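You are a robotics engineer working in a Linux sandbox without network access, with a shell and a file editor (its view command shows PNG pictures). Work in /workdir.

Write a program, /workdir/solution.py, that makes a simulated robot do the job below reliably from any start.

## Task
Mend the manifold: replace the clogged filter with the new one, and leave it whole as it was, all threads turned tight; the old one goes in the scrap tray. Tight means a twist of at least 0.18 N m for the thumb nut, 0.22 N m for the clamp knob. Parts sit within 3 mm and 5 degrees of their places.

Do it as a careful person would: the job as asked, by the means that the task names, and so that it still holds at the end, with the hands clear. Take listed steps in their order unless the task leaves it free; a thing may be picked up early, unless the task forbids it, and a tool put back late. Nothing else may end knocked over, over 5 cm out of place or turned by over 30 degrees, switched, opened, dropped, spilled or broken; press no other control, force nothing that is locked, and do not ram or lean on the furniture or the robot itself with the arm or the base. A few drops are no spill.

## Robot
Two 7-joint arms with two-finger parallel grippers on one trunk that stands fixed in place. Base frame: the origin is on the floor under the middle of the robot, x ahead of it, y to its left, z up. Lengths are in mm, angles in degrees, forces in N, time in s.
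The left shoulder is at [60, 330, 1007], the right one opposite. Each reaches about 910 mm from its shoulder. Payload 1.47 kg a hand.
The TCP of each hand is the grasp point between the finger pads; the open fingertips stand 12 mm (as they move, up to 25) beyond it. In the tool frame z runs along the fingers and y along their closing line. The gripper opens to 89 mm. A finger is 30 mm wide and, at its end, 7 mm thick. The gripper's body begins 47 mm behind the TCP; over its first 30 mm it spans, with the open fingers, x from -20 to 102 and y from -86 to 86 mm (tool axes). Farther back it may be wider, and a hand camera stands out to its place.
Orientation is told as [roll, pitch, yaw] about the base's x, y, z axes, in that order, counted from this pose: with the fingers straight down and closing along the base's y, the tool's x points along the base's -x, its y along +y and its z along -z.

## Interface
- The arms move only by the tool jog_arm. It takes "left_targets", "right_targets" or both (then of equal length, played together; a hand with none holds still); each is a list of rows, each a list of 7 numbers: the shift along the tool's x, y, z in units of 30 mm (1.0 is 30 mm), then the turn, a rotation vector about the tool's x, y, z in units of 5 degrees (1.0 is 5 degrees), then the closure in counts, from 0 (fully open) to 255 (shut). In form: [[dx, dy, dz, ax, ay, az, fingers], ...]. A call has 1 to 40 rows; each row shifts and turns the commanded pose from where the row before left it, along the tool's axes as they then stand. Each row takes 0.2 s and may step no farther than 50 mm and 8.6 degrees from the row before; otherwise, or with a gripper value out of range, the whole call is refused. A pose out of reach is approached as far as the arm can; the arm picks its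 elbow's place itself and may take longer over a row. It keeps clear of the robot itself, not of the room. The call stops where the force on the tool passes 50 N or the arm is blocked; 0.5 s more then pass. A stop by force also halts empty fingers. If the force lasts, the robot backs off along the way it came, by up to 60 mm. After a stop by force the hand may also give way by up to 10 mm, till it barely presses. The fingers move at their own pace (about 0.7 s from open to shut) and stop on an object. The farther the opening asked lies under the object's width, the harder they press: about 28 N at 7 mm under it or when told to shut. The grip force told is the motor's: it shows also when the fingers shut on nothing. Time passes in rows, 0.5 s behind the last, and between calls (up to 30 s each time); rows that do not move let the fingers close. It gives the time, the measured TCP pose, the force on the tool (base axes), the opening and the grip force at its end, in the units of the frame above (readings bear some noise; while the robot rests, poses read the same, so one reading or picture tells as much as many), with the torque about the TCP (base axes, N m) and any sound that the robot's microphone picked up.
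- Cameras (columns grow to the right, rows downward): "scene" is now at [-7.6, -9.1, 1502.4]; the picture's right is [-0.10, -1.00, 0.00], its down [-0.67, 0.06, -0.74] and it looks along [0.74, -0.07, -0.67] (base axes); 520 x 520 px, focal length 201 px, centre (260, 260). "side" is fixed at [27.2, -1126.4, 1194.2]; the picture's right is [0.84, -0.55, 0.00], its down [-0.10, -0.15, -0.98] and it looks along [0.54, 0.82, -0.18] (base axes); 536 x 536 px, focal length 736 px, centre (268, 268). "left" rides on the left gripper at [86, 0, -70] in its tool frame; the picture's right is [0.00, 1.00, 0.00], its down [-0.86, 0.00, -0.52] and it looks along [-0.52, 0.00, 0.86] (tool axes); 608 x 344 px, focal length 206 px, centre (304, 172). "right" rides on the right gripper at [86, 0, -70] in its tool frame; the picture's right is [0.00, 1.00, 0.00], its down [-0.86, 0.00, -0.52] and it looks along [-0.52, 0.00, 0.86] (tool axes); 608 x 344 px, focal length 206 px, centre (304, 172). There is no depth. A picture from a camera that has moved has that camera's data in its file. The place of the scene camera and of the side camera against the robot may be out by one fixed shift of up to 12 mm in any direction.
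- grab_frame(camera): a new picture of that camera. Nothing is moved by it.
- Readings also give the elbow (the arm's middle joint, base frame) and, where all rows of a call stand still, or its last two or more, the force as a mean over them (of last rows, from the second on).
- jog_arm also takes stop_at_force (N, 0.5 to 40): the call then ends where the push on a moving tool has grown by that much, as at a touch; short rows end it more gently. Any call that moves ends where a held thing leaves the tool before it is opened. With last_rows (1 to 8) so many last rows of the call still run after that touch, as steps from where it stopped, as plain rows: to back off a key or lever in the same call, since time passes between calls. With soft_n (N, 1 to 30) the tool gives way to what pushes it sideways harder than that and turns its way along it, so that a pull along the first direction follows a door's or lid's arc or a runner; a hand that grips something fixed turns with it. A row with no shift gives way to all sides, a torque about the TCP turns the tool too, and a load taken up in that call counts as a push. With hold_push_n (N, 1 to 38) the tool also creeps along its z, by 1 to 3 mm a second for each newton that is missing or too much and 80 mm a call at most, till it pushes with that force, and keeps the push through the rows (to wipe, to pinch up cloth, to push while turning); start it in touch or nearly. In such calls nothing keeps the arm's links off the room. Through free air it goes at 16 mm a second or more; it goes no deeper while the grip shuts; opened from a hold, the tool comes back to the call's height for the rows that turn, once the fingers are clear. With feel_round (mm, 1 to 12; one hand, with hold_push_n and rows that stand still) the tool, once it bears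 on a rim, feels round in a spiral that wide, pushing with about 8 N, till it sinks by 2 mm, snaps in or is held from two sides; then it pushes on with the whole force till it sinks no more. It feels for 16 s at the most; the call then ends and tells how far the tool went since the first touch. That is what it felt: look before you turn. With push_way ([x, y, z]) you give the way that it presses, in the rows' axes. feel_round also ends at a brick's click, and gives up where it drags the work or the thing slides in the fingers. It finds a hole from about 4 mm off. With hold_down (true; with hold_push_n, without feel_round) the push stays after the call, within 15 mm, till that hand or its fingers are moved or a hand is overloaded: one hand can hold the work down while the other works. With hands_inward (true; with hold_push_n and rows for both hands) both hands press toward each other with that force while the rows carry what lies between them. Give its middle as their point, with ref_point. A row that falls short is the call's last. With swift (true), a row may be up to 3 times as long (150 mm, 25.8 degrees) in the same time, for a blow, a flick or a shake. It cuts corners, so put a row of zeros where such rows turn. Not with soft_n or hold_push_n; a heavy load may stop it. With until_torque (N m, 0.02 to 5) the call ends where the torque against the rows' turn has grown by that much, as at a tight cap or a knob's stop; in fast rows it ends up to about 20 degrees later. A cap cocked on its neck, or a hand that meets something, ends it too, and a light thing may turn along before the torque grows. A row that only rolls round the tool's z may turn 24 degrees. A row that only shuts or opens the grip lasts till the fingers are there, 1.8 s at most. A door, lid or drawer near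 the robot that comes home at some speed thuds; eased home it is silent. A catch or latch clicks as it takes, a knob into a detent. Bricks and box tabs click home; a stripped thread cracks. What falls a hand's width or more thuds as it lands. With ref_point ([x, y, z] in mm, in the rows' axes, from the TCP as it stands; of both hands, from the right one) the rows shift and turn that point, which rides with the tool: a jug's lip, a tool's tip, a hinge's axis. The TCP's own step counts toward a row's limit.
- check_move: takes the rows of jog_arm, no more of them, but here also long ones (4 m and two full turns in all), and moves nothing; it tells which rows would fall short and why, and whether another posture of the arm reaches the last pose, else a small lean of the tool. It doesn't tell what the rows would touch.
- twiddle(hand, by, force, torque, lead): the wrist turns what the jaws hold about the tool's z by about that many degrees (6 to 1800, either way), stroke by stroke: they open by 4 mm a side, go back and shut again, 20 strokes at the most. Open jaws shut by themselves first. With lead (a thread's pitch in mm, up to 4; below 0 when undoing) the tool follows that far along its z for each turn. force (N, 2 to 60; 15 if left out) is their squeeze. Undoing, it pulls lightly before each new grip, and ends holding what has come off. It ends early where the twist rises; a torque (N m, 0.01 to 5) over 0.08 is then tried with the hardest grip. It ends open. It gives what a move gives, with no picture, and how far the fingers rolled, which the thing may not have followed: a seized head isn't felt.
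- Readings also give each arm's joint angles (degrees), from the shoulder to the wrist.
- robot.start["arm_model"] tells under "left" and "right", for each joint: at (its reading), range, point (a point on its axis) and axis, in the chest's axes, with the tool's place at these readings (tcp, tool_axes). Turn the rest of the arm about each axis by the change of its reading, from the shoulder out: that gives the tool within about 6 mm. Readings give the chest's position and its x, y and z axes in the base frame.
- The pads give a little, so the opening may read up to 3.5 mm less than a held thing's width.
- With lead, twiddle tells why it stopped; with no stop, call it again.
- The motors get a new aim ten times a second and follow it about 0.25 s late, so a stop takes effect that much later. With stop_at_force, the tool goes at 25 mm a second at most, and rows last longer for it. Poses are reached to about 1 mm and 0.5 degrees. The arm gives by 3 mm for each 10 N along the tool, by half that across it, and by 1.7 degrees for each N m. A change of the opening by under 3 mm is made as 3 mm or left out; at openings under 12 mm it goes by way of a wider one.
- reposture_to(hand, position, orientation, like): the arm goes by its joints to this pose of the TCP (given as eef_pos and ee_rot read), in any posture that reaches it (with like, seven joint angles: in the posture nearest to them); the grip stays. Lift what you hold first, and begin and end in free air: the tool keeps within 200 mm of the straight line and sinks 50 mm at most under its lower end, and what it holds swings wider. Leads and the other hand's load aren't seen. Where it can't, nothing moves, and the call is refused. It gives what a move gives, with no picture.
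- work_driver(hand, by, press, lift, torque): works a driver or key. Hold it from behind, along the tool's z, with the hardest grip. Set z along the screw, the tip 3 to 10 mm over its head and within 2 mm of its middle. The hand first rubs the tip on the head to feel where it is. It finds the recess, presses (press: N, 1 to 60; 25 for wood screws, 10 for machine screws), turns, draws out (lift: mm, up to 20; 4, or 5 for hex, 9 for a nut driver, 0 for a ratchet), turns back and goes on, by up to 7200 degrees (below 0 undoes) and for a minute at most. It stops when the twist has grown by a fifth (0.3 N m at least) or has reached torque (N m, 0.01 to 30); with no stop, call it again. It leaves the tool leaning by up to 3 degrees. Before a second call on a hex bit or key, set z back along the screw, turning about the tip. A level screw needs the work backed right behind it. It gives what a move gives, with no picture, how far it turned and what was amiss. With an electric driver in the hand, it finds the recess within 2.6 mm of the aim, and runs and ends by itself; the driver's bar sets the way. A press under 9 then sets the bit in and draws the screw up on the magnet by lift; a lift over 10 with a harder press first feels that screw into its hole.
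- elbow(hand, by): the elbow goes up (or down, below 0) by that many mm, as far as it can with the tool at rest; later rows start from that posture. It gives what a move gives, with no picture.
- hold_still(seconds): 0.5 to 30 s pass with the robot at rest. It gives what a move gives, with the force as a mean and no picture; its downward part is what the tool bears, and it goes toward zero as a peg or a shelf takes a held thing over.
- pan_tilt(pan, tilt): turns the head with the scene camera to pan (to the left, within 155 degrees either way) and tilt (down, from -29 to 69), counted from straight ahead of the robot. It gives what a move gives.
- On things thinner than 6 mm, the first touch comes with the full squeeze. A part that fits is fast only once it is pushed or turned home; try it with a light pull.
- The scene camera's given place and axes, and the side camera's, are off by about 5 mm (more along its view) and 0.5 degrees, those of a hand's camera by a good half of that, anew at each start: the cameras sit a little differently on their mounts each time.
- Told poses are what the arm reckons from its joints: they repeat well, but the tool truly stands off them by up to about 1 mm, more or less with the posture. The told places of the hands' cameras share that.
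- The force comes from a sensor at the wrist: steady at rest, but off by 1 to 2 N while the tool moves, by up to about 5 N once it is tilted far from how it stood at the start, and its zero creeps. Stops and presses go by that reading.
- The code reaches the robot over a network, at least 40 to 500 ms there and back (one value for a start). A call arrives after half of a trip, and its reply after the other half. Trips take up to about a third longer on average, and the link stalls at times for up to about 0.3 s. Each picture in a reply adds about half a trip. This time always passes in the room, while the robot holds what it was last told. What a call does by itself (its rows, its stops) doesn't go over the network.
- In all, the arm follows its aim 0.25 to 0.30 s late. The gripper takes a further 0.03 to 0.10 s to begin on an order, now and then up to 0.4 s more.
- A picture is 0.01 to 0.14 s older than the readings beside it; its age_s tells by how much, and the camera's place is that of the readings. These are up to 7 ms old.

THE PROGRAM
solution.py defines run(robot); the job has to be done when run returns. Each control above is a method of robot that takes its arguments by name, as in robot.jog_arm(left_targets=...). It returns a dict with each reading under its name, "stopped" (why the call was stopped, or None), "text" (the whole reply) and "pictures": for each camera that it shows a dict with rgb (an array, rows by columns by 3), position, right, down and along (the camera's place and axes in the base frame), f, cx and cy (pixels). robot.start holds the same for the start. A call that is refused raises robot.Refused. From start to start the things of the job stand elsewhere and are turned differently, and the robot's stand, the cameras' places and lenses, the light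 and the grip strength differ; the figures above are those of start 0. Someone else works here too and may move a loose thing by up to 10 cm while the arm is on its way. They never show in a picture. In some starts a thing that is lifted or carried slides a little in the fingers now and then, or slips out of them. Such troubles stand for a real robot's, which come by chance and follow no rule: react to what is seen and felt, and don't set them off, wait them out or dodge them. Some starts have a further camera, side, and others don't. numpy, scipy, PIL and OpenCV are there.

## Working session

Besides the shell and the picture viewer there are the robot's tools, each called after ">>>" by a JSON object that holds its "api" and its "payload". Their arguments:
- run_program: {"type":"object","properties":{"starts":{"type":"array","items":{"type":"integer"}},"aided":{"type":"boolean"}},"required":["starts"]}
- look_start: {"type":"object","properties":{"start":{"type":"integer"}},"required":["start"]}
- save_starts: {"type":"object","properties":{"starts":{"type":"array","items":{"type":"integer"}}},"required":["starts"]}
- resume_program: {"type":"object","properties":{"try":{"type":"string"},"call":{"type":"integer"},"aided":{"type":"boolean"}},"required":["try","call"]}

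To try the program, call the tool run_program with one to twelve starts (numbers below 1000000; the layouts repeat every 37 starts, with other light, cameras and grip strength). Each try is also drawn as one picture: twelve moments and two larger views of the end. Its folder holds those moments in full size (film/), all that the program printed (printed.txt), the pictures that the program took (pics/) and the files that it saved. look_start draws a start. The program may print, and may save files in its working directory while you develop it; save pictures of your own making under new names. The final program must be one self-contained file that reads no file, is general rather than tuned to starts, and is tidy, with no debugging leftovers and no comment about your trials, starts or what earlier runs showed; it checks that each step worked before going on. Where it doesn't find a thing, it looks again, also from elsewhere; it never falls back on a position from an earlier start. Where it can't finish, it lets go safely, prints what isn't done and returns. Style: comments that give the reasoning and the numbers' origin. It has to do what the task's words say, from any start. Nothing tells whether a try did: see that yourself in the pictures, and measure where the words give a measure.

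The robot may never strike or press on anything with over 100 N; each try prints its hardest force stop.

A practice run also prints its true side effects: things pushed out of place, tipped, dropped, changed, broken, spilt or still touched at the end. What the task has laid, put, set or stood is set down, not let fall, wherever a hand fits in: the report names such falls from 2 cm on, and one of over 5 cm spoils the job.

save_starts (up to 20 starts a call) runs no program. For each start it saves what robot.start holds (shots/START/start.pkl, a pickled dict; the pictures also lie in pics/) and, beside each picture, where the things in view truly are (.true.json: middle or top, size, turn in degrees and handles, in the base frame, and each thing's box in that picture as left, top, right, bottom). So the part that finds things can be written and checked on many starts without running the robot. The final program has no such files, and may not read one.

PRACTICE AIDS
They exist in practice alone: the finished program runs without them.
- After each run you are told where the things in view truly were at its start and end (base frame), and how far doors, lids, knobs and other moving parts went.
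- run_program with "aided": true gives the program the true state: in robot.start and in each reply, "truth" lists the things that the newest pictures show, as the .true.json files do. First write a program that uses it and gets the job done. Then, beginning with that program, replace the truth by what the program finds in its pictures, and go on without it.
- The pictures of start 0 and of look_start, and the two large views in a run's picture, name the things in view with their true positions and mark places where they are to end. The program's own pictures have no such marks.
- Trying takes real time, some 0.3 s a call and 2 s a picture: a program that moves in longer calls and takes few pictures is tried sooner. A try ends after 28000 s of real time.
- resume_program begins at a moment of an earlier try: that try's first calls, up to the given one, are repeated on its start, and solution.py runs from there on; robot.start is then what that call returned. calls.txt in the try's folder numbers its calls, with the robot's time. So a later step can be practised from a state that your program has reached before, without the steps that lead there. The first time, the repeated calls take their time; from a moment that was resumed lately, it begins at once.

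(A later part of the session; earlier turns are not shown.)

View /workdir/dev/m.png

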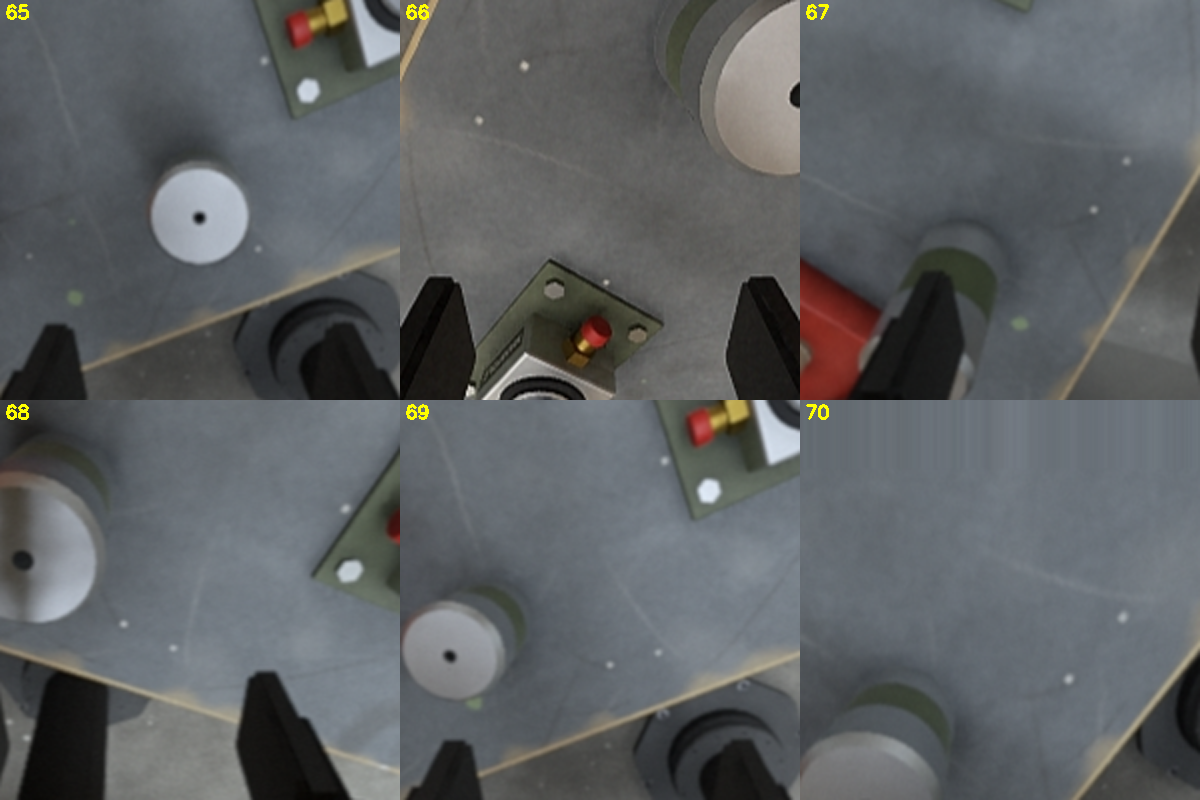

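```bash
cd /workdir; wc -l src/*.py; cat dev/build.sh; cat src/a_head.py
```

```text
  155 src/a_head.py
  316 src/b_vision.py
  291 src/c_hand.py
  190 src/d_bench.py
  241 src/e_scout.py
  465 src/f_job.py
 1658 total
#!/bin/bash
cd /workdir
cat src/*.py > dev/sol.py
if [ "$1" = final ]; then cp dev/sol.py solution.py; else cat dev/sol.py dev/hook.py $1 > solution.py; fi
python3 -c "exec(open('solution.py').read())" && wc -l dev/sol.py
"""Mend the manifold: take its stack off the post, swap the filter, build it up again.

The stack is, from the top: clamp knob, fiber washer, bowl, thumb nut, end disc, filter.
Everything is found with the hand cameras and confirmed by touch or by a second look.
A part that has been moved or has slipped from the fingers is searched for and stood up again.
Lengths are in mm, angles in degrees, forces in N and torques in N m.
"""
from collections import namedtuple
from contextlib import suppress
from itertools import product

import cv2
import numpy as np
from scipy.optimize import least_squares
from scipy.spatial.transform import Rotation

UP = np.array([0.0, 0.0, 1.0])


class Trouble(Exception):
    """A step has failed and cannot be made good."""


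class Mishap(Trouble):
    """A move has gone wrong, but the step may be tried again."""


class Dropped(Trouble):
    """The carried part has left the fingers."""

    def __init__(self, hand, part, place):
        super().__init__(f"the {part.name} slipped from the fingers")
        self.hand, self.part, self.place = hand, part, place


# ---------------------------------------------------------------------------------------
# The parts. All are round, so a few measures taken from close pictures describe them.
#   seat:    height of the foot above the bench when the part is in its place
#   bite:    how far below its top the fingertips take it (flat parts: all but 0.5 mm)
#   rests:   the tilts at which it can lie on a level surface
#   rims:    its visible circles, as (radius, height, end face +1/-1/0, lies on the wall)
#   patches: its coloured rings, as (radius, height, end face or 0 for the wall, colour);
#            the first one's colour is what the part is searched for by
#   wall:    heights between which it has its full radius
Part = namedtuple("Part", "name radius height seat bite rests rims patches wall")


def ring(name, radius, bore, height, seat, bite, colour, band=None):
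    """A part that is alike at both ends; band is the height of its coloured end rings."""
    rims = [(r, h, face, r == radius) for r in (radius, bore)
            for h, face in ((height, 1), (0, -1))]
    patches = [((radius + bore) / 2, h, face, colour) for h, face in ((height, 1), (0, -1))]
    if band:
        rims += [(radius, band, 0, True), (radius, height - band, 0, True)]
    inset = (band or height) / 2
    patches += [(radius, inset, 0, colour), (radius, height - inset, 0, colour)]
    return Part(name, radius, height, seat, bite, (0, 90, 180), tuple(rims), tuple(patches), (0, height))


KNOB = Part("clamp knob", 19, 25, 142, 15, (0, 52, 90, 180),
            ((19, 25, 1, True), (19, 14, -1, True), (2.2, 25, 1, False), (8, 0, -1, False)),
            ((12, 25, 1, "black"), (0.6, 25, 1, "yellow"), (19, 20, 0, "black"),
             (14, 14, -1, "black"), (8, 3, 0, "black")), (14, 25))
# Seen from right above, the knob's black top shines grey.
KNOB_FROM_ABOVE = KNOB._replace(patches=((12, 25, 1, "dull"), (0.6, 25, 1, "yellow")))
BOWL = Part("filter bowl", 25.5, 94, 44, 32, (0, 90, 180),
            ((22.5, 94, 1, False), (25.5, 90.5, 0, True), (25.5, 61, 0, True),
             (25.5, 30, 0, True), (25.5, 0, -1, True), (3.1, 94, 1, False)),
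            ((25.5, 38, 0, "green"), (25.5, 53, 0, "green"), (1, 94, 1, "black")), (0, 90))
# With the post through its top, the bowl shows no dark hole.
BOWL_THREADED = BOWL._replace(rims=BOWL.rims[:-1], patches=BOWL.patches[:-1])
WASHER = ring("fiber washer", 11, 3.3, 4, 138, 3.5, "red")
NUT = ring("thumb nut", 13, 5.2, 11, 114, 9, "brass")
DISC = ring("end disc", 16, 5.4, 6, 108, 5.5, "black")
OLD_FILTER = ring("clogged filter", 14, 10.4, 60, 48, 20, "beige", band=5)
NEW_FILTER = ring("new filter", 14, 10.4, 60, 48, 20, "blue", band=5)

COVERS = (KNOB, WASHER, BOWL, NUT, DISC)        # what lies over the filter, from the top
STACK_TOP = KNOB.seat + KNOB.height
ROD_TOP = 155           # tip of the post above the bench
BLOCK_TOP = 42          # top of the block that the post stands on
THREAD = 6              # both threads run this far from their first turn to their seat
TIGHT = {NUT: 0.18, KNOB: 0.22}     # the twists that the task asks for
TRAY_SIZE = (150, 110)
TRAY_REACH = np.hypot(*TRAY_SIZE) / 2       # from its middle to its corners
TRAY_RIM, TRAY_FLOOR = 30, 4

# Where a part is: the middle of its foot, and the direction from there to its top.
Place = namedtuple("Place", "foot axis")


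def unit(vector):
    return vector / np.linalg.norm(vector, axis=-1, keepdims=True)


def heading(angle):
    """The level direction at this angle from the base's x."""
    return np.array([np.cos(np.radians(angle)), np.sin(np.radians(angle)), 0.0])


def leaning(tilt, toward):
    """The direction that is tilted from the vertical by so much, toward this heading."""
    return np.cos(np.radians(tilt)) * UP + np.sin(np.radians(tilt)) * heading(toward)


def apart(a, b):
    """Distance of two points as seen from above."""
    return np.hypot(a[..., 0] - b[..., 0], a[..., 1] - b[..., 1])


def middle(part, place):
    return place.foot + place.axis * part.height / 2


def centred(part, point, axis):
    """The place of a part whose middle is at this point."""
    return Place(point - axis * part.height / 2, axis)


def turned_over(part, place):
    """The place with the part's ends changed round and its widest stretch where it was."""
    return Place(place.foot + sum(part.wall) * place.axis, -place.axis)


def lowest(part, place):
    """The level of the part's lowest point."""
    return place.foot[2] + min(height * place.axis[2] - radius * np.hypot(*place.axis[:2])
                               for radius, height, _, _ in part.rims)


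def laid_on(level, part, place):
    """The place, raised or lowered till the part touches this level."""
    return Place(place.foot + (level - lowest(part, place)) * UP, place.axis)


def stands(place):
    return place.axis[2] > 0.9999


def landing(part):
    """The height at which a part that is let down the post comes to rest."""
    return part.seat + THREAD * (part in TIGHT)


def gape(part):
    """The opening with which to come down round a loose part, with 10 mm to spare a side."""
    return 2 * part.radius + 20


def is_tall(part):
    return part.height > 2 * part.radius


def is_ring(part):
    return part.wall == (0, part.height)
```

```bash
cd /workdir; cat src/f_job.py
```

```text
# ---------------------------------------------------------------------------------------
# The job

STROKE = 270            # one stroke of the wrist ...
ADVANCE = 0.75          # ... moves a part this far: the threads are right-handed, 1 mm a turn
CARRY = 40              # parts travel just above the tray's rim, where a slip does little harm
# Sideways offsets to try when a part catches on the post. The post's steps are chamfered, so a
# second push often does it. The bores have 0.4 mm of play, so rings 0.8 mm apart leave no gaps.
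SEARCH = [np.zeros(3)] * 2 + [0.8 * n * heading(angle) for n in (1, 2, 3)
                              for angle in np.arange(0, 360, 60 / n)]


def proved_tight(part, twists):
    """Whether these readings of the wrist show the twist that is asked for.

    The wrist reads to 0.03 N m and the seat's friction takes up to 0.1, hence the margin. On
    the small nut the fingers may slip short of that, at about 0.3 N m, but each knurl that
    passes nudges it on. 250 readings are two strokes of this, after which it is at its end."""
    over = np.array(twists) - TIGHT[part]
    return np.sum(over > 0.14) >= 2 or (len(over) > 250 and np.sum(over > 0) >= 8)


class Job(Scout):
    """Takes the parts and puts them."""

    def __init__(self, robot):
        super().__init__(robot)
        self.missed = []                # grasps of the present part that failed or did not suit
        self.seen_when_taken = None     # what seen_in_hand gave then
        self.slid = 0                   # how far the held part has slid since

    # Which grips suit a purpose

    def suits_post(self, part, hand, lean):
        """Threads need an upright tool, and so do flat parts, which have no wall to lean on."""
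        steepest = LEANS[-1] if part.height > 30 else 0
        return (hand is self.main and -1 < lean < steepest + 1 and hand.can_lift(
            part, self.bench.on_post(part.seat).foot, lean, ROD_TOP + 10 - part.seat))

    def suits_tray(self, part, hand, lean):
        return -1 < lean < LEANS[-1] + 1 and hand.can_lift(part, self.bench.tray, lean, 110)

    # Taking

    def ways_to_take(self, part, place):
        """The grips that reach a part at this place, as (hand, bearing, grasp, the lean at
        which the part would then be upright)."""
        lies = is_tall(part) and abs(place.axis[2]) < 0.3
        for hand, lean, bearing in product(self.hands, range(LEAST_LEAN, MOST_LEAN, 10), BEARINGS):
            at_top = hand.grasping(part, place, bearing, lean)
            axis = place.axis @ attitude(at_top.yaw, lean)
            # The fingers must close across the part's axis, to within 15 degrees.
            if abs(axis[1]) < 0.26:
                # A tall part that is merely laid elsewhere may be taken anywhere along its length.
                upright = upright_at(axis)
                for share in (0, 0.5, 1) if lies and way_to_put(part, upright)[0] else (0,):
                    grasp = at_top._replace(p=at_top.p - share * (part.height - part.bite) * place.axis)
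                    if hand.reaches(grasp) and hand.reaches(raised(grasp, 50)):
                        yield hand, bearing, grasp, upright

    def best_grasp(self, part, suits):
        """The best way to take a loose part, as (hand, bearing, grasp)."""
        best, least = None, np.inf
        for hand, bearing, grasp, upright in self.ways_to_take(part, self.bench.loose[part]):
            tilt, lean_to_put = way_to_put(part, upright)
            # In order of weight: room for the fingers, getting the part upright, a grip that
            # need not be changed, one that has not failed yet, and an easy posture.
            cost = (3 * tilt + 120 * (not suits(part, hand, upright))
                    + 80 * sum(other is hand and sweep(grasp, pose) < 50 for other, pose in self.missed)
                    + (grasp.lean ** 2 + lean_to_put ** 2) / 60 + abs(bearing - 180) / 30
                    + apart(hand.shoulder, grasp.p) / 200)
            if cost < least:
                room = self.bench.working_room(hand, grasp, gape(part), part)
                cost += 25 * max(6 - room, 0) + max(15 - room, 0)
            if cost < least:
                best, least = (hand, bearing, grasp), cost
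        if best is None:
            raise Trouble(f"the {part.name} is out of reach")
        return best

    def measure(self, hand, part, bearing, lean):
        """The exact place of a part that stands on the bench, or None if it does not.

        A picture tells precisely where a part is across the view, but less so along it. So
        take two from close by, a quarter turn apart, and trust each where it is good."""
        last = self.bench.loose[part]
        sideways = sorted(BEARINGS, key=lambda other: abs(abs(other - bearing) - 90))[:8]
        views, weights, weighted = [], np.zeros((2, 2)), np.zeros(2)
        for bearings, leans in ((sideways, LEANS), ([bearing], [lean])):
            view = self.view_of([hand], last.foot + part.height * UP, 36 + abs(lean) / 2, bearings, leans)
            if view:
                likeness, place = match(view, part, last, 8)
                if likeness < SEEN:
                    return None
                views.insert(0, view)
                across = unit(np.cross(UP, last.foot - view.eye))[:2]
                weight = np.outer(across, across) + 0.05 * np.eye(2)
                weights, weighted = weights + weight, weighted + weight @ place.foot[:2]
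        if not views:
            return last
        # A knob that has tipped toward the camera looks much like one that stands.
        _, place = fit(views, part, middle(part, last), 8, last.foot[2])
        if stands(place):
            place = Place(np.append(np.linalg.solve(weights, weighted), last.foot[2]), UP)
        self.bench.note(part, place)
        return place if stands(place) else None

    def pick(self, part, suits):
        """Take a loose part, with a grip that suits if there is one; gives the hand, or None."""
        bench, place, opening = self.bench, self.bench.loose[part], gape(part)
        hand, bearing, grasp = self.best_grasp(part, suits)
        lean, stood = grasp.lean, bench.is_stood(part)
        self.missed.append((hand, grasp))
        still_free = bench.watch(hand, grasp, opening, part)
        hand.open_to(opening)
        place = self.measure(hand, part, bearing, lean) if stood else place
        if place is None or not still_free():
            return None
        grasp = hand.grasping(part, place, bearing, lean) if stood else grasp
        above = bench.clear_above(hand, hand.above(grasp, 8 + (part.bite if stood else 2 * part.radius)), 6)
        self.travel(hand, above)
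        if hand.go(raised(grasp, 5), pace=3, touch=6):
            # A fallen part's height is known to 3 mm only, so feel for what it lies on.
            if not hand.go(raised(grasp, 0 if stood else -3), pace=0.8, touch=3):
                hand.go(raised(hand.pose, fingertip(2 * part.radius) - fingertip(opening) + 0.5))
                place = place._replace(foot=place.foot + (hand.p[2] - grasp.p[2]) * UP)
            if hand.grip(part, place):
                if not stood or suits(part, hand, lean):
                    self.missed.pop()
                return self.lift(hand)
        hand.open_to(opening)
        hand.go(above)
        return None

    def take_off(self, part, suits):
        """Take the top part off the post; gives the hand, or None."""
        hand, place = self.main, self.bench.place_of(part)
        leans = [lean for lean in LEANS if self.suits_post(part, hand, lean)]
        if not leans:
            raise Trouble("the manifold is out of reach")
        lean = min(leans, key=lambda lean: not suits(part, hand, lean))
        grasp = hand.grasping(part, place, 180 - STROKE / 2 * hand.side * (part in TIGHT), lean)
        above = hand.above(grasp, self.rise_over_post(part, lean))
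        self.travel(hand, above)
        hand.open_to(2 * part.radius + 14)
        if (hand.go(raised(grasp, 2), pace=4, touch=6) and hand.go(grasp)
                and (self.unscrew(hand, part) if part in TIGHT else hand.grip(part, place))):
            return self.lift(hand)
        hand.open_to(2 * part.radius + 14)
        hand.go(above)
        return None

    def rise_over_post(self, part, lean):
        """From the grasp of a part on the post to 8 mm above everything there."""
        return max(ROD_TOP - self.bench.stack[part] - part.height, 0) + part.bite + 8 + lean / 3

    def lift(self, hand):
        """Raise the part that has just been gripped off the bench, or off the post."""
        part, place = hand.held.part, hand.held_place()
        self.bench.forget(part)
        self.seen_when_taken, self.slid = self.seen_in_hand(hand.look()), 0
        threaded = apart(middle(part, place), self.bench.post) < part.radius + 5
        rise = self.bench.level + (ROD_TOP + 12 if threaded else CARRY) - lowest(part, place)
        if not hand.go(hand.above(hand.pose, max(rise, 15)), pace=5, touch=15):
            raise Mishap(f"the {part.name} is caught")
        self.check_grip(hand)
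        return hand

    def seen_in_hand(self, view):
        """How far above its reckoned place the held part shows; not a number if it does not."""
        part, place = view.hand.held.part, view.hand.held_place()
        likeness, seen = match_along(view, part, place, 6 + 0.7 * part.bite)
        return (seen.foot - place.foot) @ place.axis if likeness > FAINT else np.nan

    def check_grip(self, hand):
        """Look whether the part has slid down in the fingers, and allow for that."""
        view = self.look(hand)
        # A part that looks higher than when it was taken has merely shifted sideways.
        slide = np.minimum(self.seen_in_hand(view) - self.seen_when_taken, -self.slid)
        if abs(slide) > 1.5:            # two pictures of an unmoved part agree to about 1 mm
            self.slid += slide
            hand.held = hand.held._replace(foot=hand.held.foot + slide * attitude(0, hand.held.lean)[2])
        return view

    # Threads

    def comes_up(self, hand, unloaded):
        """Pull lightly at the held part; True if it follows, else the pull is let off again."""
        low = hand.pose._replace(p=np.append(hand.pose.p[:2], hand.p[2]))
        # The arm gives 3 mm to 10 N, so a part on its thread holds 4 mm back with about 10 N.
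        hand.go(raised(low, 4), bound=True)
        if hand.p[2] - low.p[2] > 2 and unloaded - hand.force[2] < 3:
            return True
        hand.go(low, bound=True)
        return False

    def unscrew(self, hand, part):
        """Undo a thread stroke by stroke; True with the part free in the hand."""
        start, first = hand.pose, self.bench.stack[part]
        for stroke in range(int(3 * THREAD / ADVANCE)):
            height = max(min(first + ADVANCE * stroke, landing(part) + 1), first)
            hand.go(raised(start, height - first))
            unloaded = hand.force[2]
            if not hand.grip(part, self.bench.on_post(height)):
                return False
            hand.roll(STROKE, ADVANCE)
            if height > landing(part) - 2 and self.comes_up(hand, unloaded):
                return True
            hand.open_to(2 * part.radius + 12)
            hand.roll(-STROKE)
        raise Trouble(f"the {part.name} does not come off its thread")

    def screw_tight(self, hand, part):
        """Run the held part down its thread and tighten it; False if the thread does not take."""
        first, unloaded, zero = hand.pose.yaw, hand.force[2], hand.twist
        twists, small_steps = [0], 0
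        for stroke in range(int(2 * THREAD / ADVANCE)):
            sunk = min(ADVANCE * (stroke + 1), THREAD)
            # The first strokes press 1 mm (3 N) ahead so that the thread takes. The last go at
            # 40 degrees a second, and so overrun a stop by 10 degrees, or about 0.07 N m.
            sink, pace = ADVANCE + (stroke < 2), 23.9 if sunk < THREAD - 1 else 8
            while (left := hand.pose.yaw - first + STROKE) > 1:
                if small_steps:
                    free = hand.roll(-min(left, 3 if twists[-1] < 0.2 else 1.5))
                else:
                    free = hand.roll(-left, -sink * left / STROKE, pace, until_torque=0.1)
                twists.append(hand.twist - zero)
                if proved_tight(part, twists):
                    return True
                small_steps = 3 if not free or twists[-1] > 0.06 else max(small_steps - 1, 0)
            if stroke == 1 and self.comes_up(hand, unloaded):
                return False
            hand.open_to(2 * part.radius + 12)
            hand.roll(first - hand.pose.yaw)
            place = self.bench.on_post(landing(part) - sunk)
            hand.go(hand.grasping(part, place, 180, 0)._replace(yaw=first))
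            unloaded, zero = hand.force[2], hand.twist
            if not hand.grip(part, place):
                raise Dropped(hand, part, place)
        raise Trouble(f"the {part.name} does not come tight")

    # Putting

    def carry(self, hand, goal):
        """Carry the held part to the goal. It has to be high only next to the post, so on
        its way to or from there it passes a low point just clear of the manifold."""
        post = self.bench.post
        for near, far in ((hand.pose, goal), (goal, hand.pose)):
            if apart(near.p, post) < 40 and apart(far.p, post) > 140:
                spot = post + min(apart(far.p, post), 160) * unit((far.p - post) * [1, 1, 0])
                low = raised(hand.touching_down(spot, near.yaw, near.lean), CARRY)
                if hand.reaches(low):
                    self.travel(hand, self.bench.clear_above(hand, low, 10))
        self.travel(hand, goal)

    def pose_to_put(self, hand, spot, lean, yaw):
        """The pose, nearest to this yaw, in which the held part has room to come down on the
        spot; None if that is out of reach."""
        yaws = sorted((hand.yaw_for(spot, bearing) for bearing in BEARINGS), key=lambda other: abs(other - yaw))
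        poses = (hand.touching_down(spot, other, lean) for other in yaws)
        return max((pose for pose in poses if hand.reaches(pose) and hand.reaches(raised(pose, 60))),
                   key=lambda pose: min(self.bench.working_room(hand, pose, hand.opening + 20, None), 15),
                   default=None)

    def can_retake(self, part, spot, suits):
        """Whether a grip that suits reaches a part that stands here, with 10 mm of room."""
        grasps = ((hand, hand.grasping(part, Place(spot, UP), bearing, lean))
                  for hand, lean in product(self.hands, LEANS)
                  if hand.can_lift(part, spot, lean, 120) and suits(part, hand, lean) for bearing in BEARINGS)
        return any(hand.reaches(raised(grasp, 120))
                   and self.bench.working_room(hand, grasp, gape(part), part) > 10 for hand, grasp in grasps)

    def can_right(self, part, spot, tilt, toward):
        """Whether a grip with 10 mm of room brings a part that is laid so nearer to upright."""
        place = laid_on(spot[2], part, centred(part, spot, leaning(tilt, toward)))
        return any(way_to_put(part, upright)[0] < tilt
                   and self.bench.working_room(hand, grasp, gape(part), part) > 10
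                   for hand, _, grasp, upright in self.ways_to_take(part, place))

    def free_spot(self, hand, suits):
        """Where and in which pose to put the held part, so that it can be taken on from there."""
        part = hand.held.part
        tilt, lean = way_to_put(part, hand.held.lean)
        # A part that takes another turn to stand is laid near the shoulder and, if that will
        # do, in line with it: there the wrist can lean farthest.
        pull = 3 if tilt else 0.5

        def cost(spots):
            failed_at = sum(apart(spots, grasp.p) < 60 for _, grasp in self.missed)
            return apart(spots, hand.p) + pull * apart(spots, hand.shoulder) + 150 * failed_at

        for spot in self.bench.free_spots(part, cost):
            if hand.can_lift(part, spot, max(lean, 0), 60) and (tilt or self.can_retake(part, spot, suits)):
                yaws = hand.yaw_for(spot, np.array([180, 120, 240, 60, 300])) if tilt else [hand.pose.yaw]
                for pose in filter(None, (self.pose_to_put(hand, spot, lean, yaw) for yaw in yaws)):
                    x, y, _ = hand.held_place(pose).axis
                    if not tilt or self.can_right(part, spot, tilt, np.degrees(np.arctan2(y, x))):
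                        return spot, pose
        raise Trouble(f"there is no room to put the {part.name} down")

    def set_down(self, hand, spot):
        """Let the held part down on the spot; True if it touched within 7 mm of that level."""
        start, pose = hand.pose, hand.touching_down(spot, hand.pose.yaw, hand.pose.lean)
        if (hand.go(raised(pose, 7), pace=5, touch=6)
                and not hand.go(raised(pose, -7), pace=0.8, touch=3)):
            self.leave(hand, hand.held.part, hand.held_place())
            return True
        hand.go(start, pace=10)
        self.check_grip(hand)
        return False

    def leave(self, hand, part, place):
        """Open the fingers and rise from a part that was last held at this place."""
        self.bench.presume(part, place)
        hand.let_go(part, part.bite + 25)

    def release(self, hand):
        """Let the held part straight down onto whatever is under it, and leave it there."""
        hand.take_stock()
        height = lowest(hand.held.part, hand.held_place()) - self.bench.level
        hand.go(raised(hand.pose, -height - 15), pace=2, touch=4, bound=True)
        self.leave(hand, hand.held.part, hand.held_place())

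    def park(self, hand, suits):
        """Put the held part on the bench; True if it is then seen standing there."""
        part = hand.held.part
        for _ in range(4):
            spot, pose = self.free_spot(hand, suits)
            still_free = self.bench.watch(hand, pose, hand.opening + 20, None)
            self.carry(hand, self.bench.clear_above(hand, raised(pose, CARRY), 10))
            self.check_grip(hand)
            if still_free() and self.bench.gap(spot[None]) > part.radius + 10 and self.set_down(hand, spot):
                return part in self.look(hand).shows
        raise Mishap(f"could not stand the {part.name} on the bench")

    def put_in_tray(self, hand):
        """Stand the held part in the tray, after looking whether that has been moved."""
        bench, part, height = self.bench, hand.held.part, CARRY + 3
        for _ in range(5):
            pose = self.pose_to_put(hand, bench.tray, hand.held.lean, hand.pose.yaw)
            if pose is None:
                return False
            self.carry(hand, hand.above(pose, height))
            xs, ys = (np.arange(-240, 240, 3.0) + c for c in bench.tray[:2])
            tray = find_tray([self.check_grip(hand)], xs, ys, bench.level)
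            if tray is None:
                height += 60            # look again from higher up
                continue
            moved, bench.tray, height = apart(tray, bench.tray), tray, CARRY + 3
            # The tray leaves the fingers 25 mm to spare each way.
            if moved < 15 and self.set_down(hand, np.append(hand.held_place().foot[:2], tray[2])):
                return self.find(self.look(hand), part) and bench.in_tray(part)
        return False

    def thread_on(self, hand, yaw):
        """Feel the held part down the post; True once it is seated, or screwed tight."""
        bench, part = self.bench, hand.held.part
        centre, caught_at, tries, starts = bench.post, np.inf, 0, 0
        while tries < len(SEARCH):
            if tries < 3 or tries % 8 == 0:
                self.check_grip(hand)           # a part that has slid down would seem caught
            line = centre + SEARCH[tries]
            seated = hand.carrying(line + landing(part) * UP, yaw)
            fall = min(hand.pose.p[2] - seated.p[2], ROD_TOP + 3 - landing(part))
            hand.go(raised(seated, fall))
            hand.go(raised(seated, -6), pace=1.0 if fall < 60 else 1.5, touch=5, bound=True)
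            if hand.p[2] < seated.p[2] + 2:
                if part not in TIGHT or self.screw_tight(hand, part):
                    return True
                if (starts := starts + 1) == 3:
                    # Only one end of the nut takes the thread, so it must be upside down.
                    if is_ring(part):
                        hand.hold(part, turned_over(part, hand.held_place()))
                    return False
            tries += 1
            if hand.p[2] < caught_at - 3:       # it has come to a further step: search anew there
                centre, caught_at, tries = line, hand.p[2], 1
            hand.go(raised(hand.pose, 2.5), bound=True)
        return False

    def put_on_post(self, hand):
        """Bring the held part onto the post; True if it is then seen on its seat."""
        bench, part = self.bench, hand.held.part
        yaw = hand.yaw_for(bench.post, 180 + STROKE / 2 * hand.side * (part in TIGHT))
        # A tall part can slide far in the fingers, so it passes higher over the post's tip.
        self.carry(hand, hand.above(hand.carrying(bench.on_post(ROD_TOP + 15).foot, yaw), 12 * is_tall(part)))
        if not self.thread_on(hand, yaw):
            self.lift(hand)
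            return False
        bench.stack[part] = part.seat
        hand.let_go(part, self.rise_over_post(part, hand.pose.lean))
        likeness, place = match_along(self.look(hand), part, bench.place_of(part), 12)
        if likeness < FAINT or place.foot[2] > bench.level + part.seat + 3:
            self.locate(part)
        return bench.stack.get(part) == part.seat

    # The whole

    def bring(self, part, suits, put):
        """Take a part from wherever it is and put it; without put, stand it on the bench.
        Taken askew, or with a grip that does not suit, it is stood up and taken anew."""
        bench, lost, self.missed = self.bench, False, []
        for _ in range(12):
            try:
                for hand in self.hands:
                    if hand.held:       # left over from a move that went wrong
                        self.release(hand)
                if not lost and part in bench.loose:
                    lost = not self.sight(part)
                if lost:
                    self.locate(part, trusting=len(self.missed) < 2)
                    if put == self.put_in_tray and bench.in_tray(part):
                        return
                lost, exact = True, part in bench.stack or bench.is_stood(part)
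                hand = self.take_off(part, suits) if part in bench.stack else self.pick(part, suits)
                if hand and put and exact and suits(part, hand, hand.held.lean) and put(hand):
                    return
                if hand and hand.held and self.park(hand, suits):
                    if not put:
                        return
                    lost = False
            except Dropped as dropped:
                print(f"Note: {dropped}.")
                self.leave(dropped.hand, part, dropped.place)
            except Mishap as mishap:
                print(f"Note: {mishap}.")
                lost = True
        raise Trouble(f"could not handle the {part.name}")

    def steps(self):
        """The job's steps in their order, as (words, method, arguments)."""
        return [("find the things on the bench", self.survey, ()),
                *((f"take off the {part.name}", self.bring, (part, self.suits_post, None))
                  for part in COVERS),
                ("put the clogged filter in the scrap tray", self.bring,
                 (OLD_FILTER, self.suits_tray, self.put_in_tray)),
                *((f"fit the {part.name}", self.bring, (part, self.suits_post, self.put_on_post))
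                  for part in (NEW_FILTER, *COVERS[::-1]))]

    def withdraw(self, hand):
        """Put down whatever the hand still holds, and draw it clear of the bench."""
        if self.bench:
            if hand.held:
                self.release(hand)
            self.send_home(hand)


def run(robot):
    job = Job(robot)
    steps = job.steps()
    try:
        while steps:
            _, method, arguments = steps[0]
            method(*arguments)
            steps.pop(0)
    except Exception as trouble:        # whatever it is, the hands are still to let go and clear
        print(f"Stopped: {trouble}.")
        print("Not done: " + "; ".join(words for words, _, _ in steps) + ".")
    for hand in job.hands:
        try:
            job.withdraw(hand)
        except (Trouble, robot.Refused) as trouble:
            print(f"The {hand.name} hand is not drawn back: {trouble}.")
```

```bash
cd /workdir; cat src/b_vision.py
```

```text
# ---------------------------------------------------------------------------------------
# Seeing

def ramp(value, low, high):
    return np.clip((value - low) / (high - low), 0, 1)


def sample(image, pixels):
    """The image's values at a table of (column, row) places; 0 outside the picture."""
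    return cv2.remap(image, np.float32(pixels), None, cv2.INTER_LINEAR)


class View:
    """A picture of a hand camera, with the edge and colour maps that parts are matched to."""

    def __init__(self, picture, hand):
        self.f = picture["f"]
        self.centre = np.array([picture["cx"], picture["cy"]]) - 0.5
        self.hand, self.p, self.R = hand, hand.p, hand.R
        self.mount(hand.camera_error)
        self.free = self.outside_hand(picture["rgb"].shape[:2])
        self.shows = []             # the loose parts that have been seen standing in it

        # The commonest hue is the bench's grey; dividing by it cancels light and colour cast.
        rgb = cv2.GaussianBlur(picture["rgb"].astype(np.float32), (0, 0), 0.7)
        usual = rgb[(self.free > 0) & (rgb.min(2) > 35)][::7]
        for _ in range(3):
            off = np.linalg.norm(unit(usual) - unit(np.median(usual, axis=0)), axis=1)
            usual = usual[off <= np.percentile(off, 70)]
        rgb /= np.median(usual, axis=0)
        self.rgb = rgb
        # Logarithms make edges and hues the same in light and shade; the 0.1 hides grain.
        log = np.log(rgb + 0.1)
        dx = cv2.Sobel(log, cv2.CV_32F, 1, 0, ksize=1) / 2
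        dy = cv2.Sobel(log, cv2.CV_32F, 0, 1, ksize=1) / 2
        xx, xy, yy = (dx * dx).sum(2), (dx * dy).sum(2), (dy * dy).sum(2)
        self.gradients = np.dstack([xx + yy, xx - yy, 2 * xy])

        red, blue = log[..., 0] - log[..., 1], log[..., 2] - log[..., 1]
        self.grey = rgb.mean(2)
        around = cv2.blur(self.grey * self.free, (81, 81)) / (cv2.blur(self.free, (81, 81)) + 1e-3)
        self.colours = {
            "red": ramp(red, 0.3, 0.55),
            "brass": ramp(-blue, 0.18, 0.33) * ramp(red, -0.03, 0.04) * ramp(-red, -0.6, -0.45),
            "beige": ramp(red - blue, 0.07, 0.15) * ramp(blue, -0.65, -0.45)
            * ramp(red, -0.01, 0.03) * ramp(-red, -0.35, -0.25),
            "green": ramp(-blue, 0.12, 0.22) * ramp(-red, -0.12, -0.06),
            "blue": ramp(blue - red, 0.25, 0.55),
            "yellow": ramp(-blue, 0.08, 0.2) * ramp(-red, -0.6, -0.45),
            "dull": ramp(-self.grey, -1.2, -0.9) * ramp(-np.hypot(red, blue), -0.3, -0.15),
            "black": ramp(-self.grey / np.maximum(around, 0.5), -0.85, -0.65)
            * ramp(-np.hypot(red, blue), -0.35, -0.2),
        }

    def mount(self, error):
        """Place the camera, given its shift and turn (six numbers) from the told mount."""
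        axes = self.R @ self.hand.camera_axes
        self.eye = self.p + self.R @ self.hand.camera_at + axes @ error[:3]
        self.axes = axes @ Rotation.from_rotvec(error[3:], degrees=True).as_matrix()

    def project(self, points):
        seen = (points - self.eye) @ self.axes
        return seen[..., :2] / np.maximum(seen[..., 2:], 1) * self.f + self.centre

    def scale(self, point):
        """Pixels to the millimetre at this point."""
        return self.f / max((point - self.eye) @ self.axes[:, 2], 50)

    def outside_hand(self, shape):
        """1 where the picture shows the room; 0 on the palm, the fingers and what they hold."""
        inner, tip = self.hand.opening / 2, fingertip(self.hand.opening)
        finger = ((inner - 2, tip + 3), (inner + 10, tip + 3), (inner - 2, -25), (inner + 20, -15))
        linkage = ((inner, -15), (inner + 20, -15), (inner / 2 + 52, -45), (5, -45))
        pieces = [np.array([[x, side * y, z] for x in (-17, 17) for y, z in piece])
                  for side in (1, -1) for piece in (finger, linkage)]
        free = np.ones(shape, np.float32)
        for corners in pieces + self.hand.load(spare=3):
            outline = self.project(self.p + corners @ self.R.T).astype(np.int32)
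            cv2.fillConvexPoly(free, cv2.convexHull(outline), 0)
        free[-35:] = 0
        return free

    def from_above(self, image, xs, ys, z):
        """The image laid onto the level plane z, with rows along xs and columns along ys."""
        grid = np.stack([*np.meshgrid(xs, ys, indexing="ij"), np.full((len(xs), len(ys)), z)], -1)
        return sample(image, self.project(grid))


class Shape:
    """Points on the edges and patches of a part that one view can see at a given place."""

    def __init__(self, view, part, place):
        self.view = view
        foot, axis = place
        across = unit(np.cross(axis, view.eye - foot + [0.01, 0.02, 0]))
        turn = np.linspace(0, 2 * np.pi, 32, endpoint=False)[:, None]
        outward = np.cos(turn) * across + np.sin(turn) * np.cross(axis, across)

        def circle(radius, height, face, wall):
            points = foot + height * axis + radius * outward
            to_eye = unit(view.eye - points)
            seen = (face * to_eye @ axis > 0.15) | (wall & ((to_eye * outward).sum(1) > 0.15))
            return points[seen], np.cross(axis, outward[seen])

        edges = [circle(*rim) for rim in part.rims]
        # The wall's two outlines lie where the sight lines graze it.
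        toward = np.cross(across, axis)
        graze = min(part.radius / max((view.eye - foot) @ toward, 1e-3), 1)
        if graze < 1:
            heights = np.arange(part.wall[0] + 2, part.wall[1], 6)[:, None]
            for side in (1, -1):
                out = graze * toward + side * np.sqrt(1 - graze ** 2) * across
                edges.append((foot + part.radius * out + heights * axis, np.tile(axis, (len(heights), 1))))
        if not any(len(points) for points, _ in edges):     # a guess that encloses the camera
            edges = [(foot[None], axis[None])]
        self.points, along = (np.concatenate(column) for column in zip(*edges))
        run = view.project(self.points + 0.1 * along) - view.project(self.points)
        normal = np.arctan2(run[:, 0], -run[:, 1])
        self.cos, self.sin = np.cos(2 * normal), np.sin(2 * normal)
        self.patches = [(circle(r, h, face, face == 0)[0][::2], colour)
                        for r, h, face, colour in part.patches]

    def edges(self, shifts):
        """For each shift and edge point: the squared gradient, and the part of it that lies
        across the edge less the part that lies along it."""
        pixels = self.view.project(self.points + shifts[:, None])
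        total, straight, slanted = np.moveaxis(sample(self.view.gradients, pixels), 2, 0)
        return total, straight * self.cos + slanted * self.sin

    def likeness(self, shifts):
        """0 to 1: edges run the right way, whatever their contrast, and the colours agree."""
        total, across = self.edges(shifts)
        outline = (across / (total + 0.03 ** 2)).mean(1)      # 0.03 a pixel is mere grain
        colours = [sample(self.view.colours[colour], self.view.project(points + shifts[:, None]))
                   for points, colour in self.patches if len(points)]
        return np.sqrt(np.maximum(outline, 0) * (np.hstack(colours).mean(1) if colours else 0))

    def sharpness(self, shifts):
        """Peaks where the model's edges lie exactly on the picture's."""
        total, across = self.edges(shifts)
        return np.sqrt(np.maximum(total + across, 0) / 2).mean(1)


def lattice(directions, span, step):
    """All shifts of up to span along one or two directions."""
    ticks = np.arange(-np.ceil(span / step), np.ceil(span / step) + 1) * step
    return np.stack(np.meshgrid(*[ticks] * len(directions)), -1).reshape(-1, len(directions)) @ directions


LEVEL = np.eye(3)[:2]
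# Grades of likeness. Clutter gets up to 0.5, or 0.65 if the part may lie any way round.
FAINT, SEEN, SURE, PLAIN = 0.45, 0.55, 0.62, 0.7


def ranked(results):
    """These (likeness, place) pairs with the best first."""
    return sorted(results, key=lambda result: -result[0])


def likeliest(results):
    return (ranked(results) or [(0, None)])[0]


def match(view, part, place, span, directions=LEVEL):
    """Slide the part about this place until it fits the picture; gives (likeness, place)."""
    # Search by pixels, or more coarsely where these would be too many for one table.
    pixel = max(1 / view.scale(middle(part, place)), span / 60)
    shifts = lattice(directions, span, 1.3 * pixel)
    foot = place.foot + shifts[Shape(view, part, place).likeness(shifts).argmax()]
    shape = Shape(view, part, Place(foot, place.axis))
    shifts = lattice(directions, 1.5 * pixel, 0.15 * pixel)
    shift = shifts[shape.sharpness(shifts).argmax()]
    return shape.likeness(shift[None])[0], Place(foot + shift, place.axis)


def match_along(view, part, place, span):
    """The same for a part that can only slide along its axis: on the post or in the fingers."""
    guises = (BOWL, BOWL_THREADED) if part is BOWL else (part,)
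    return likeliest(match(view, guise, place, span, place.axis[None]) for guise in guises)


def fit(views, part, centre, span, level):
    """Find how a part lies, any way round, within span of centre; gives (likeness, place).
    The first view gives its direction, and a second one, if there is one, its distance."""
    first = views[0]

    def settle(centre, axis, span, depth):
        ray = unit(centre - first.eye)
        side = unit(np.cross(ray, first.axes[:, 1]))
        across = np.array([side, np.cross(ray, side)])
        likeness, place = match(first, part, centred(part, centre, axis), span, across)
        for view in views[1:]:
            other, place = match(view, part, place, depth, unit(middle(part, place) - first.eye)[None])
            likeness = np.sqrt(likeness * other)
        return likeness, place

    def refine(guess):
        result = settle(middle(part, guess), guess.axis, 8, 8)
        for step in (12, 12, 6, 6, 3):
            centre, axis = middle(part, result[1]), result[1].axis
            frame = Rotation.align_vectors([axis], [UP])[0]
            axes = [axis] + [frame.apply(leaning(step, toward)) for toward in range(0, 360, 60)]
            result = likeliest(settle(centre, axis, 2, 3) for axis in axes)
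        return result

    def lay(axis):
        """The best place on the bench for a part that points this way, by all views at once."""
        place = laid_on(level, part, centred(part, centre, axis))
        shifts = lattice(LEVEL, span, 1.5 / first.scale(centre))
        likeness = np.prod([Shape(view, part, place).likeness(shifts) for view in views], 0)
        return likeness.max(), Place(place.foot + shifts[likeness.argmax()], axis)

    # Try all directions, 15 to 25 degrees apart, and more finely those in which it rests on
    # the bench. Refine the best of each kind with either end on top.
    ends = (1,) if is_ring(part) else (1, -1)
    axes = [leaning(tilt, toward) for tilt, count in ((0, 1), (25, 10), (52, 19), (90, 24))
            for toward in np.arange(count) * 360 / count]
    guesses = [likeliest(settle(centre, end * axis, span, 45) for axis in axes for end in ends)[1],
               likeliest(lay(leaning(tilt, toward)) for tilt in part.rests
                         for toward in range(0, 360, 8 if tilt % 180 else 360))[1]]
    guesses += [turned_over(part, guess) for guess in guesses if not is_ring(part)]
    likeness, place = likeliest(refine(guess) for guess in guesses)

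    # Tilt and distance are seen poorly, so a way of resting on a level surface, and then one
    # on the bench at this level, is preferred if it fits nearly as well.
    axis = -place.axis if is_ring(part) and place.axis[2] < 0 else place.axis
    toward = np.degrees(np.arctan2(axis[1], axis[0]))
    axis = max((leaning(tilt, toward) for tilt in part.rests), key=lambda rest: rest @ axis)
    resting = settle(middle(part, place), axis, 3, 3)
    ray = middle(part, resting[1]) - first.eye
    foot = resting[1].foot + ray / ray[2] * (level - lowest(part, resting[1]))
    matches = [match(view, part, Place(foot, axis), 2) for view in views]
    on_bench = np.prod([m[0] for m in matches]) ** (1 / len(views)), matches[0][1]
    return next(result for result in (on_bench, resting, (likeness, place)) if result[0] > likeness - 0.08)


def spots_of(view, part, xs, ys, z, allowed=lambda spot: True):
    """The most marked spots of the part's colour and size on the plane z, where allowed."""
    seen = view.from_above(view.colours[part.patches[0][3]] * view.free, xs, ys, z)
    size = part.radius / (xs[1] - xs[0])
    spot = cv2.GaussianBlur(seen, (0, 0), 0.6 * size) - cv2.GaussianBlur(seen, (0, 0), 1.6 * size)
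    peak = (spot == cv2.dilate(spot, np.ones((2 * int(size) + 1,) * 2))) & (spot > 0.05)
    rows, columns = np.nonzero(peak)
    points = [np.array([xs[rows[k]], ys[columns[k]], z]) for k in np.argsort(-spot[peak])]
    return [point for point in points if allowed(point)][:6]


def bench_height(views):
    """The level at which the bench's stains and scratches coincide in two views from above."""
    xs, ys = np.arange(450, 950, 4.0), np.arange(-380, 380, 4.0)
    marks = [np.clip(cv2.GaussianBlur(v.grey, (0, 0), 1.5) - cv2.GaussianBlur(v.grey, (0, 0), 4),
                     -0.01, 0.01) * cv2.erode(v.free, np.ones((15, 15))) for v in views]

    def agreement(z):
        a, b = (v.from_above(m, xs, ys, z) for v, m in zip(views, marks))
        # Lines that run from one camera to the other coincide at any level: take them out.
        a, b = (m - m.mean(1, keepdims=True) * (m != 0) for m in (a, b))
        # The cameras are not calibrated yet and may disagree by 8 mm in x.
        return max((np.roll(a, k, 0) * b).sum() for k in range(-2, 3)) / np.sqrt(
            (a * a).sum() * (b * b).sum() + 1e-12)

    return max(np.arange(600, 900, 4.0), key=agreement)


def strongest_line(evidence, xs, ys, length):
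    """The stretch of this length, within 25 degrees of the y axis, with the most evidence.
    Gives its middle and the level normal that points away from the robot."""
    step = ys[1] - ys[0]
    rows, columns = np.indices(evidence.shape)
    best = -np.inf
    for slope in np.tan(np.radians(np.arange(-25, 25.1, 0.5))):
        sheared = sample(evidence, np.dstack([columns, rows + slope * ys[columns] / step]))
        summed = cv2.blur(sheared, (int(length / step), 1), borderType=cv2.BORDER_CONSTANT)
        if summed.max() > best:
            best = summed.max()
            i, j = np.unravel_index(summed.argmax(), summed.shape)
            line = np.array([xs[i] + slope * ys[j], ys[j], 0]), unit(np.array([1, -slope, 0]))
    return line


def find_tray(views, xs, ys, level):
    """The middle of the red tray, or None. What is hidden counts neither for nor against."""
    step = xs[1] - xs[0]
    votes = sum(v.from_above((2 * v.colours["red"] - 1) * v.free, xs, ys, level + TRAY_RIM / 2)
                for v in views)
    u, w = np.meshgrid(*[np.arange(-96, 97, step)] * 2, indexing="ij")
    best, found = 0.3, None       # at least three tenths of it must show
    for angle in np.radians(np.arange(0, 180, 10)):
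        box = ((abs(u * np.cos(angle) + w * np.sin(angle)) < TRAY_SIZE[0] / 2)
               & (abs(w * np.cos(angle) - u * np.sin(angle)) < TRAY_SIZE[1] / 2))
        cover = cv2.filter2D(votes, -1, np.float32(box / box.sum()), borderType=cv2.BORDER_CONSTANT)
        if cover.max() > best:
            best = cover.max()
            i, j = np.nonzero(cover > 0.97 * best)
            found = np.array([xs[i].mean(), ys[j].mean(), level + TRAY_FLOOR])
    return found


def find_leaflet(views, post, ys):
    """The leaflet's foot is a step from grey to white behind the manifold."""
    xs = np.arange(post[0] + 70, post[0] + 500, 3.0)
    step = 0
    for view in views:
        light, shown = (view.from_above(m, xs, ys, post[2]) for m in (np.log(view.grey + 0.1), view.free))
        step += np.clip(light[6:] - light[:-6], -0.2, 0.2) * (shown[6:] * shown[:-6] > 0.99)
    return strongest_line(np.float32(step), xs[3:-3], ys, 420)


def find_edge(views, post, ys):
    """The bench's front edge is a thin line of bare wood before the manifold."""
    xs = np.arange(post[0] - 400, post[0] - 40, 3.0)
    wood = sum(view.from_above(np.clip(view.rgb[..., 0] - view.rgb[..., 2], 0, 0.4) * view.free,
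                               xs, ys, post[2]) for view in views)
    return strongest_line(wood - cv2.blur(wood, (1, 11)), xs, ys, 900)
```

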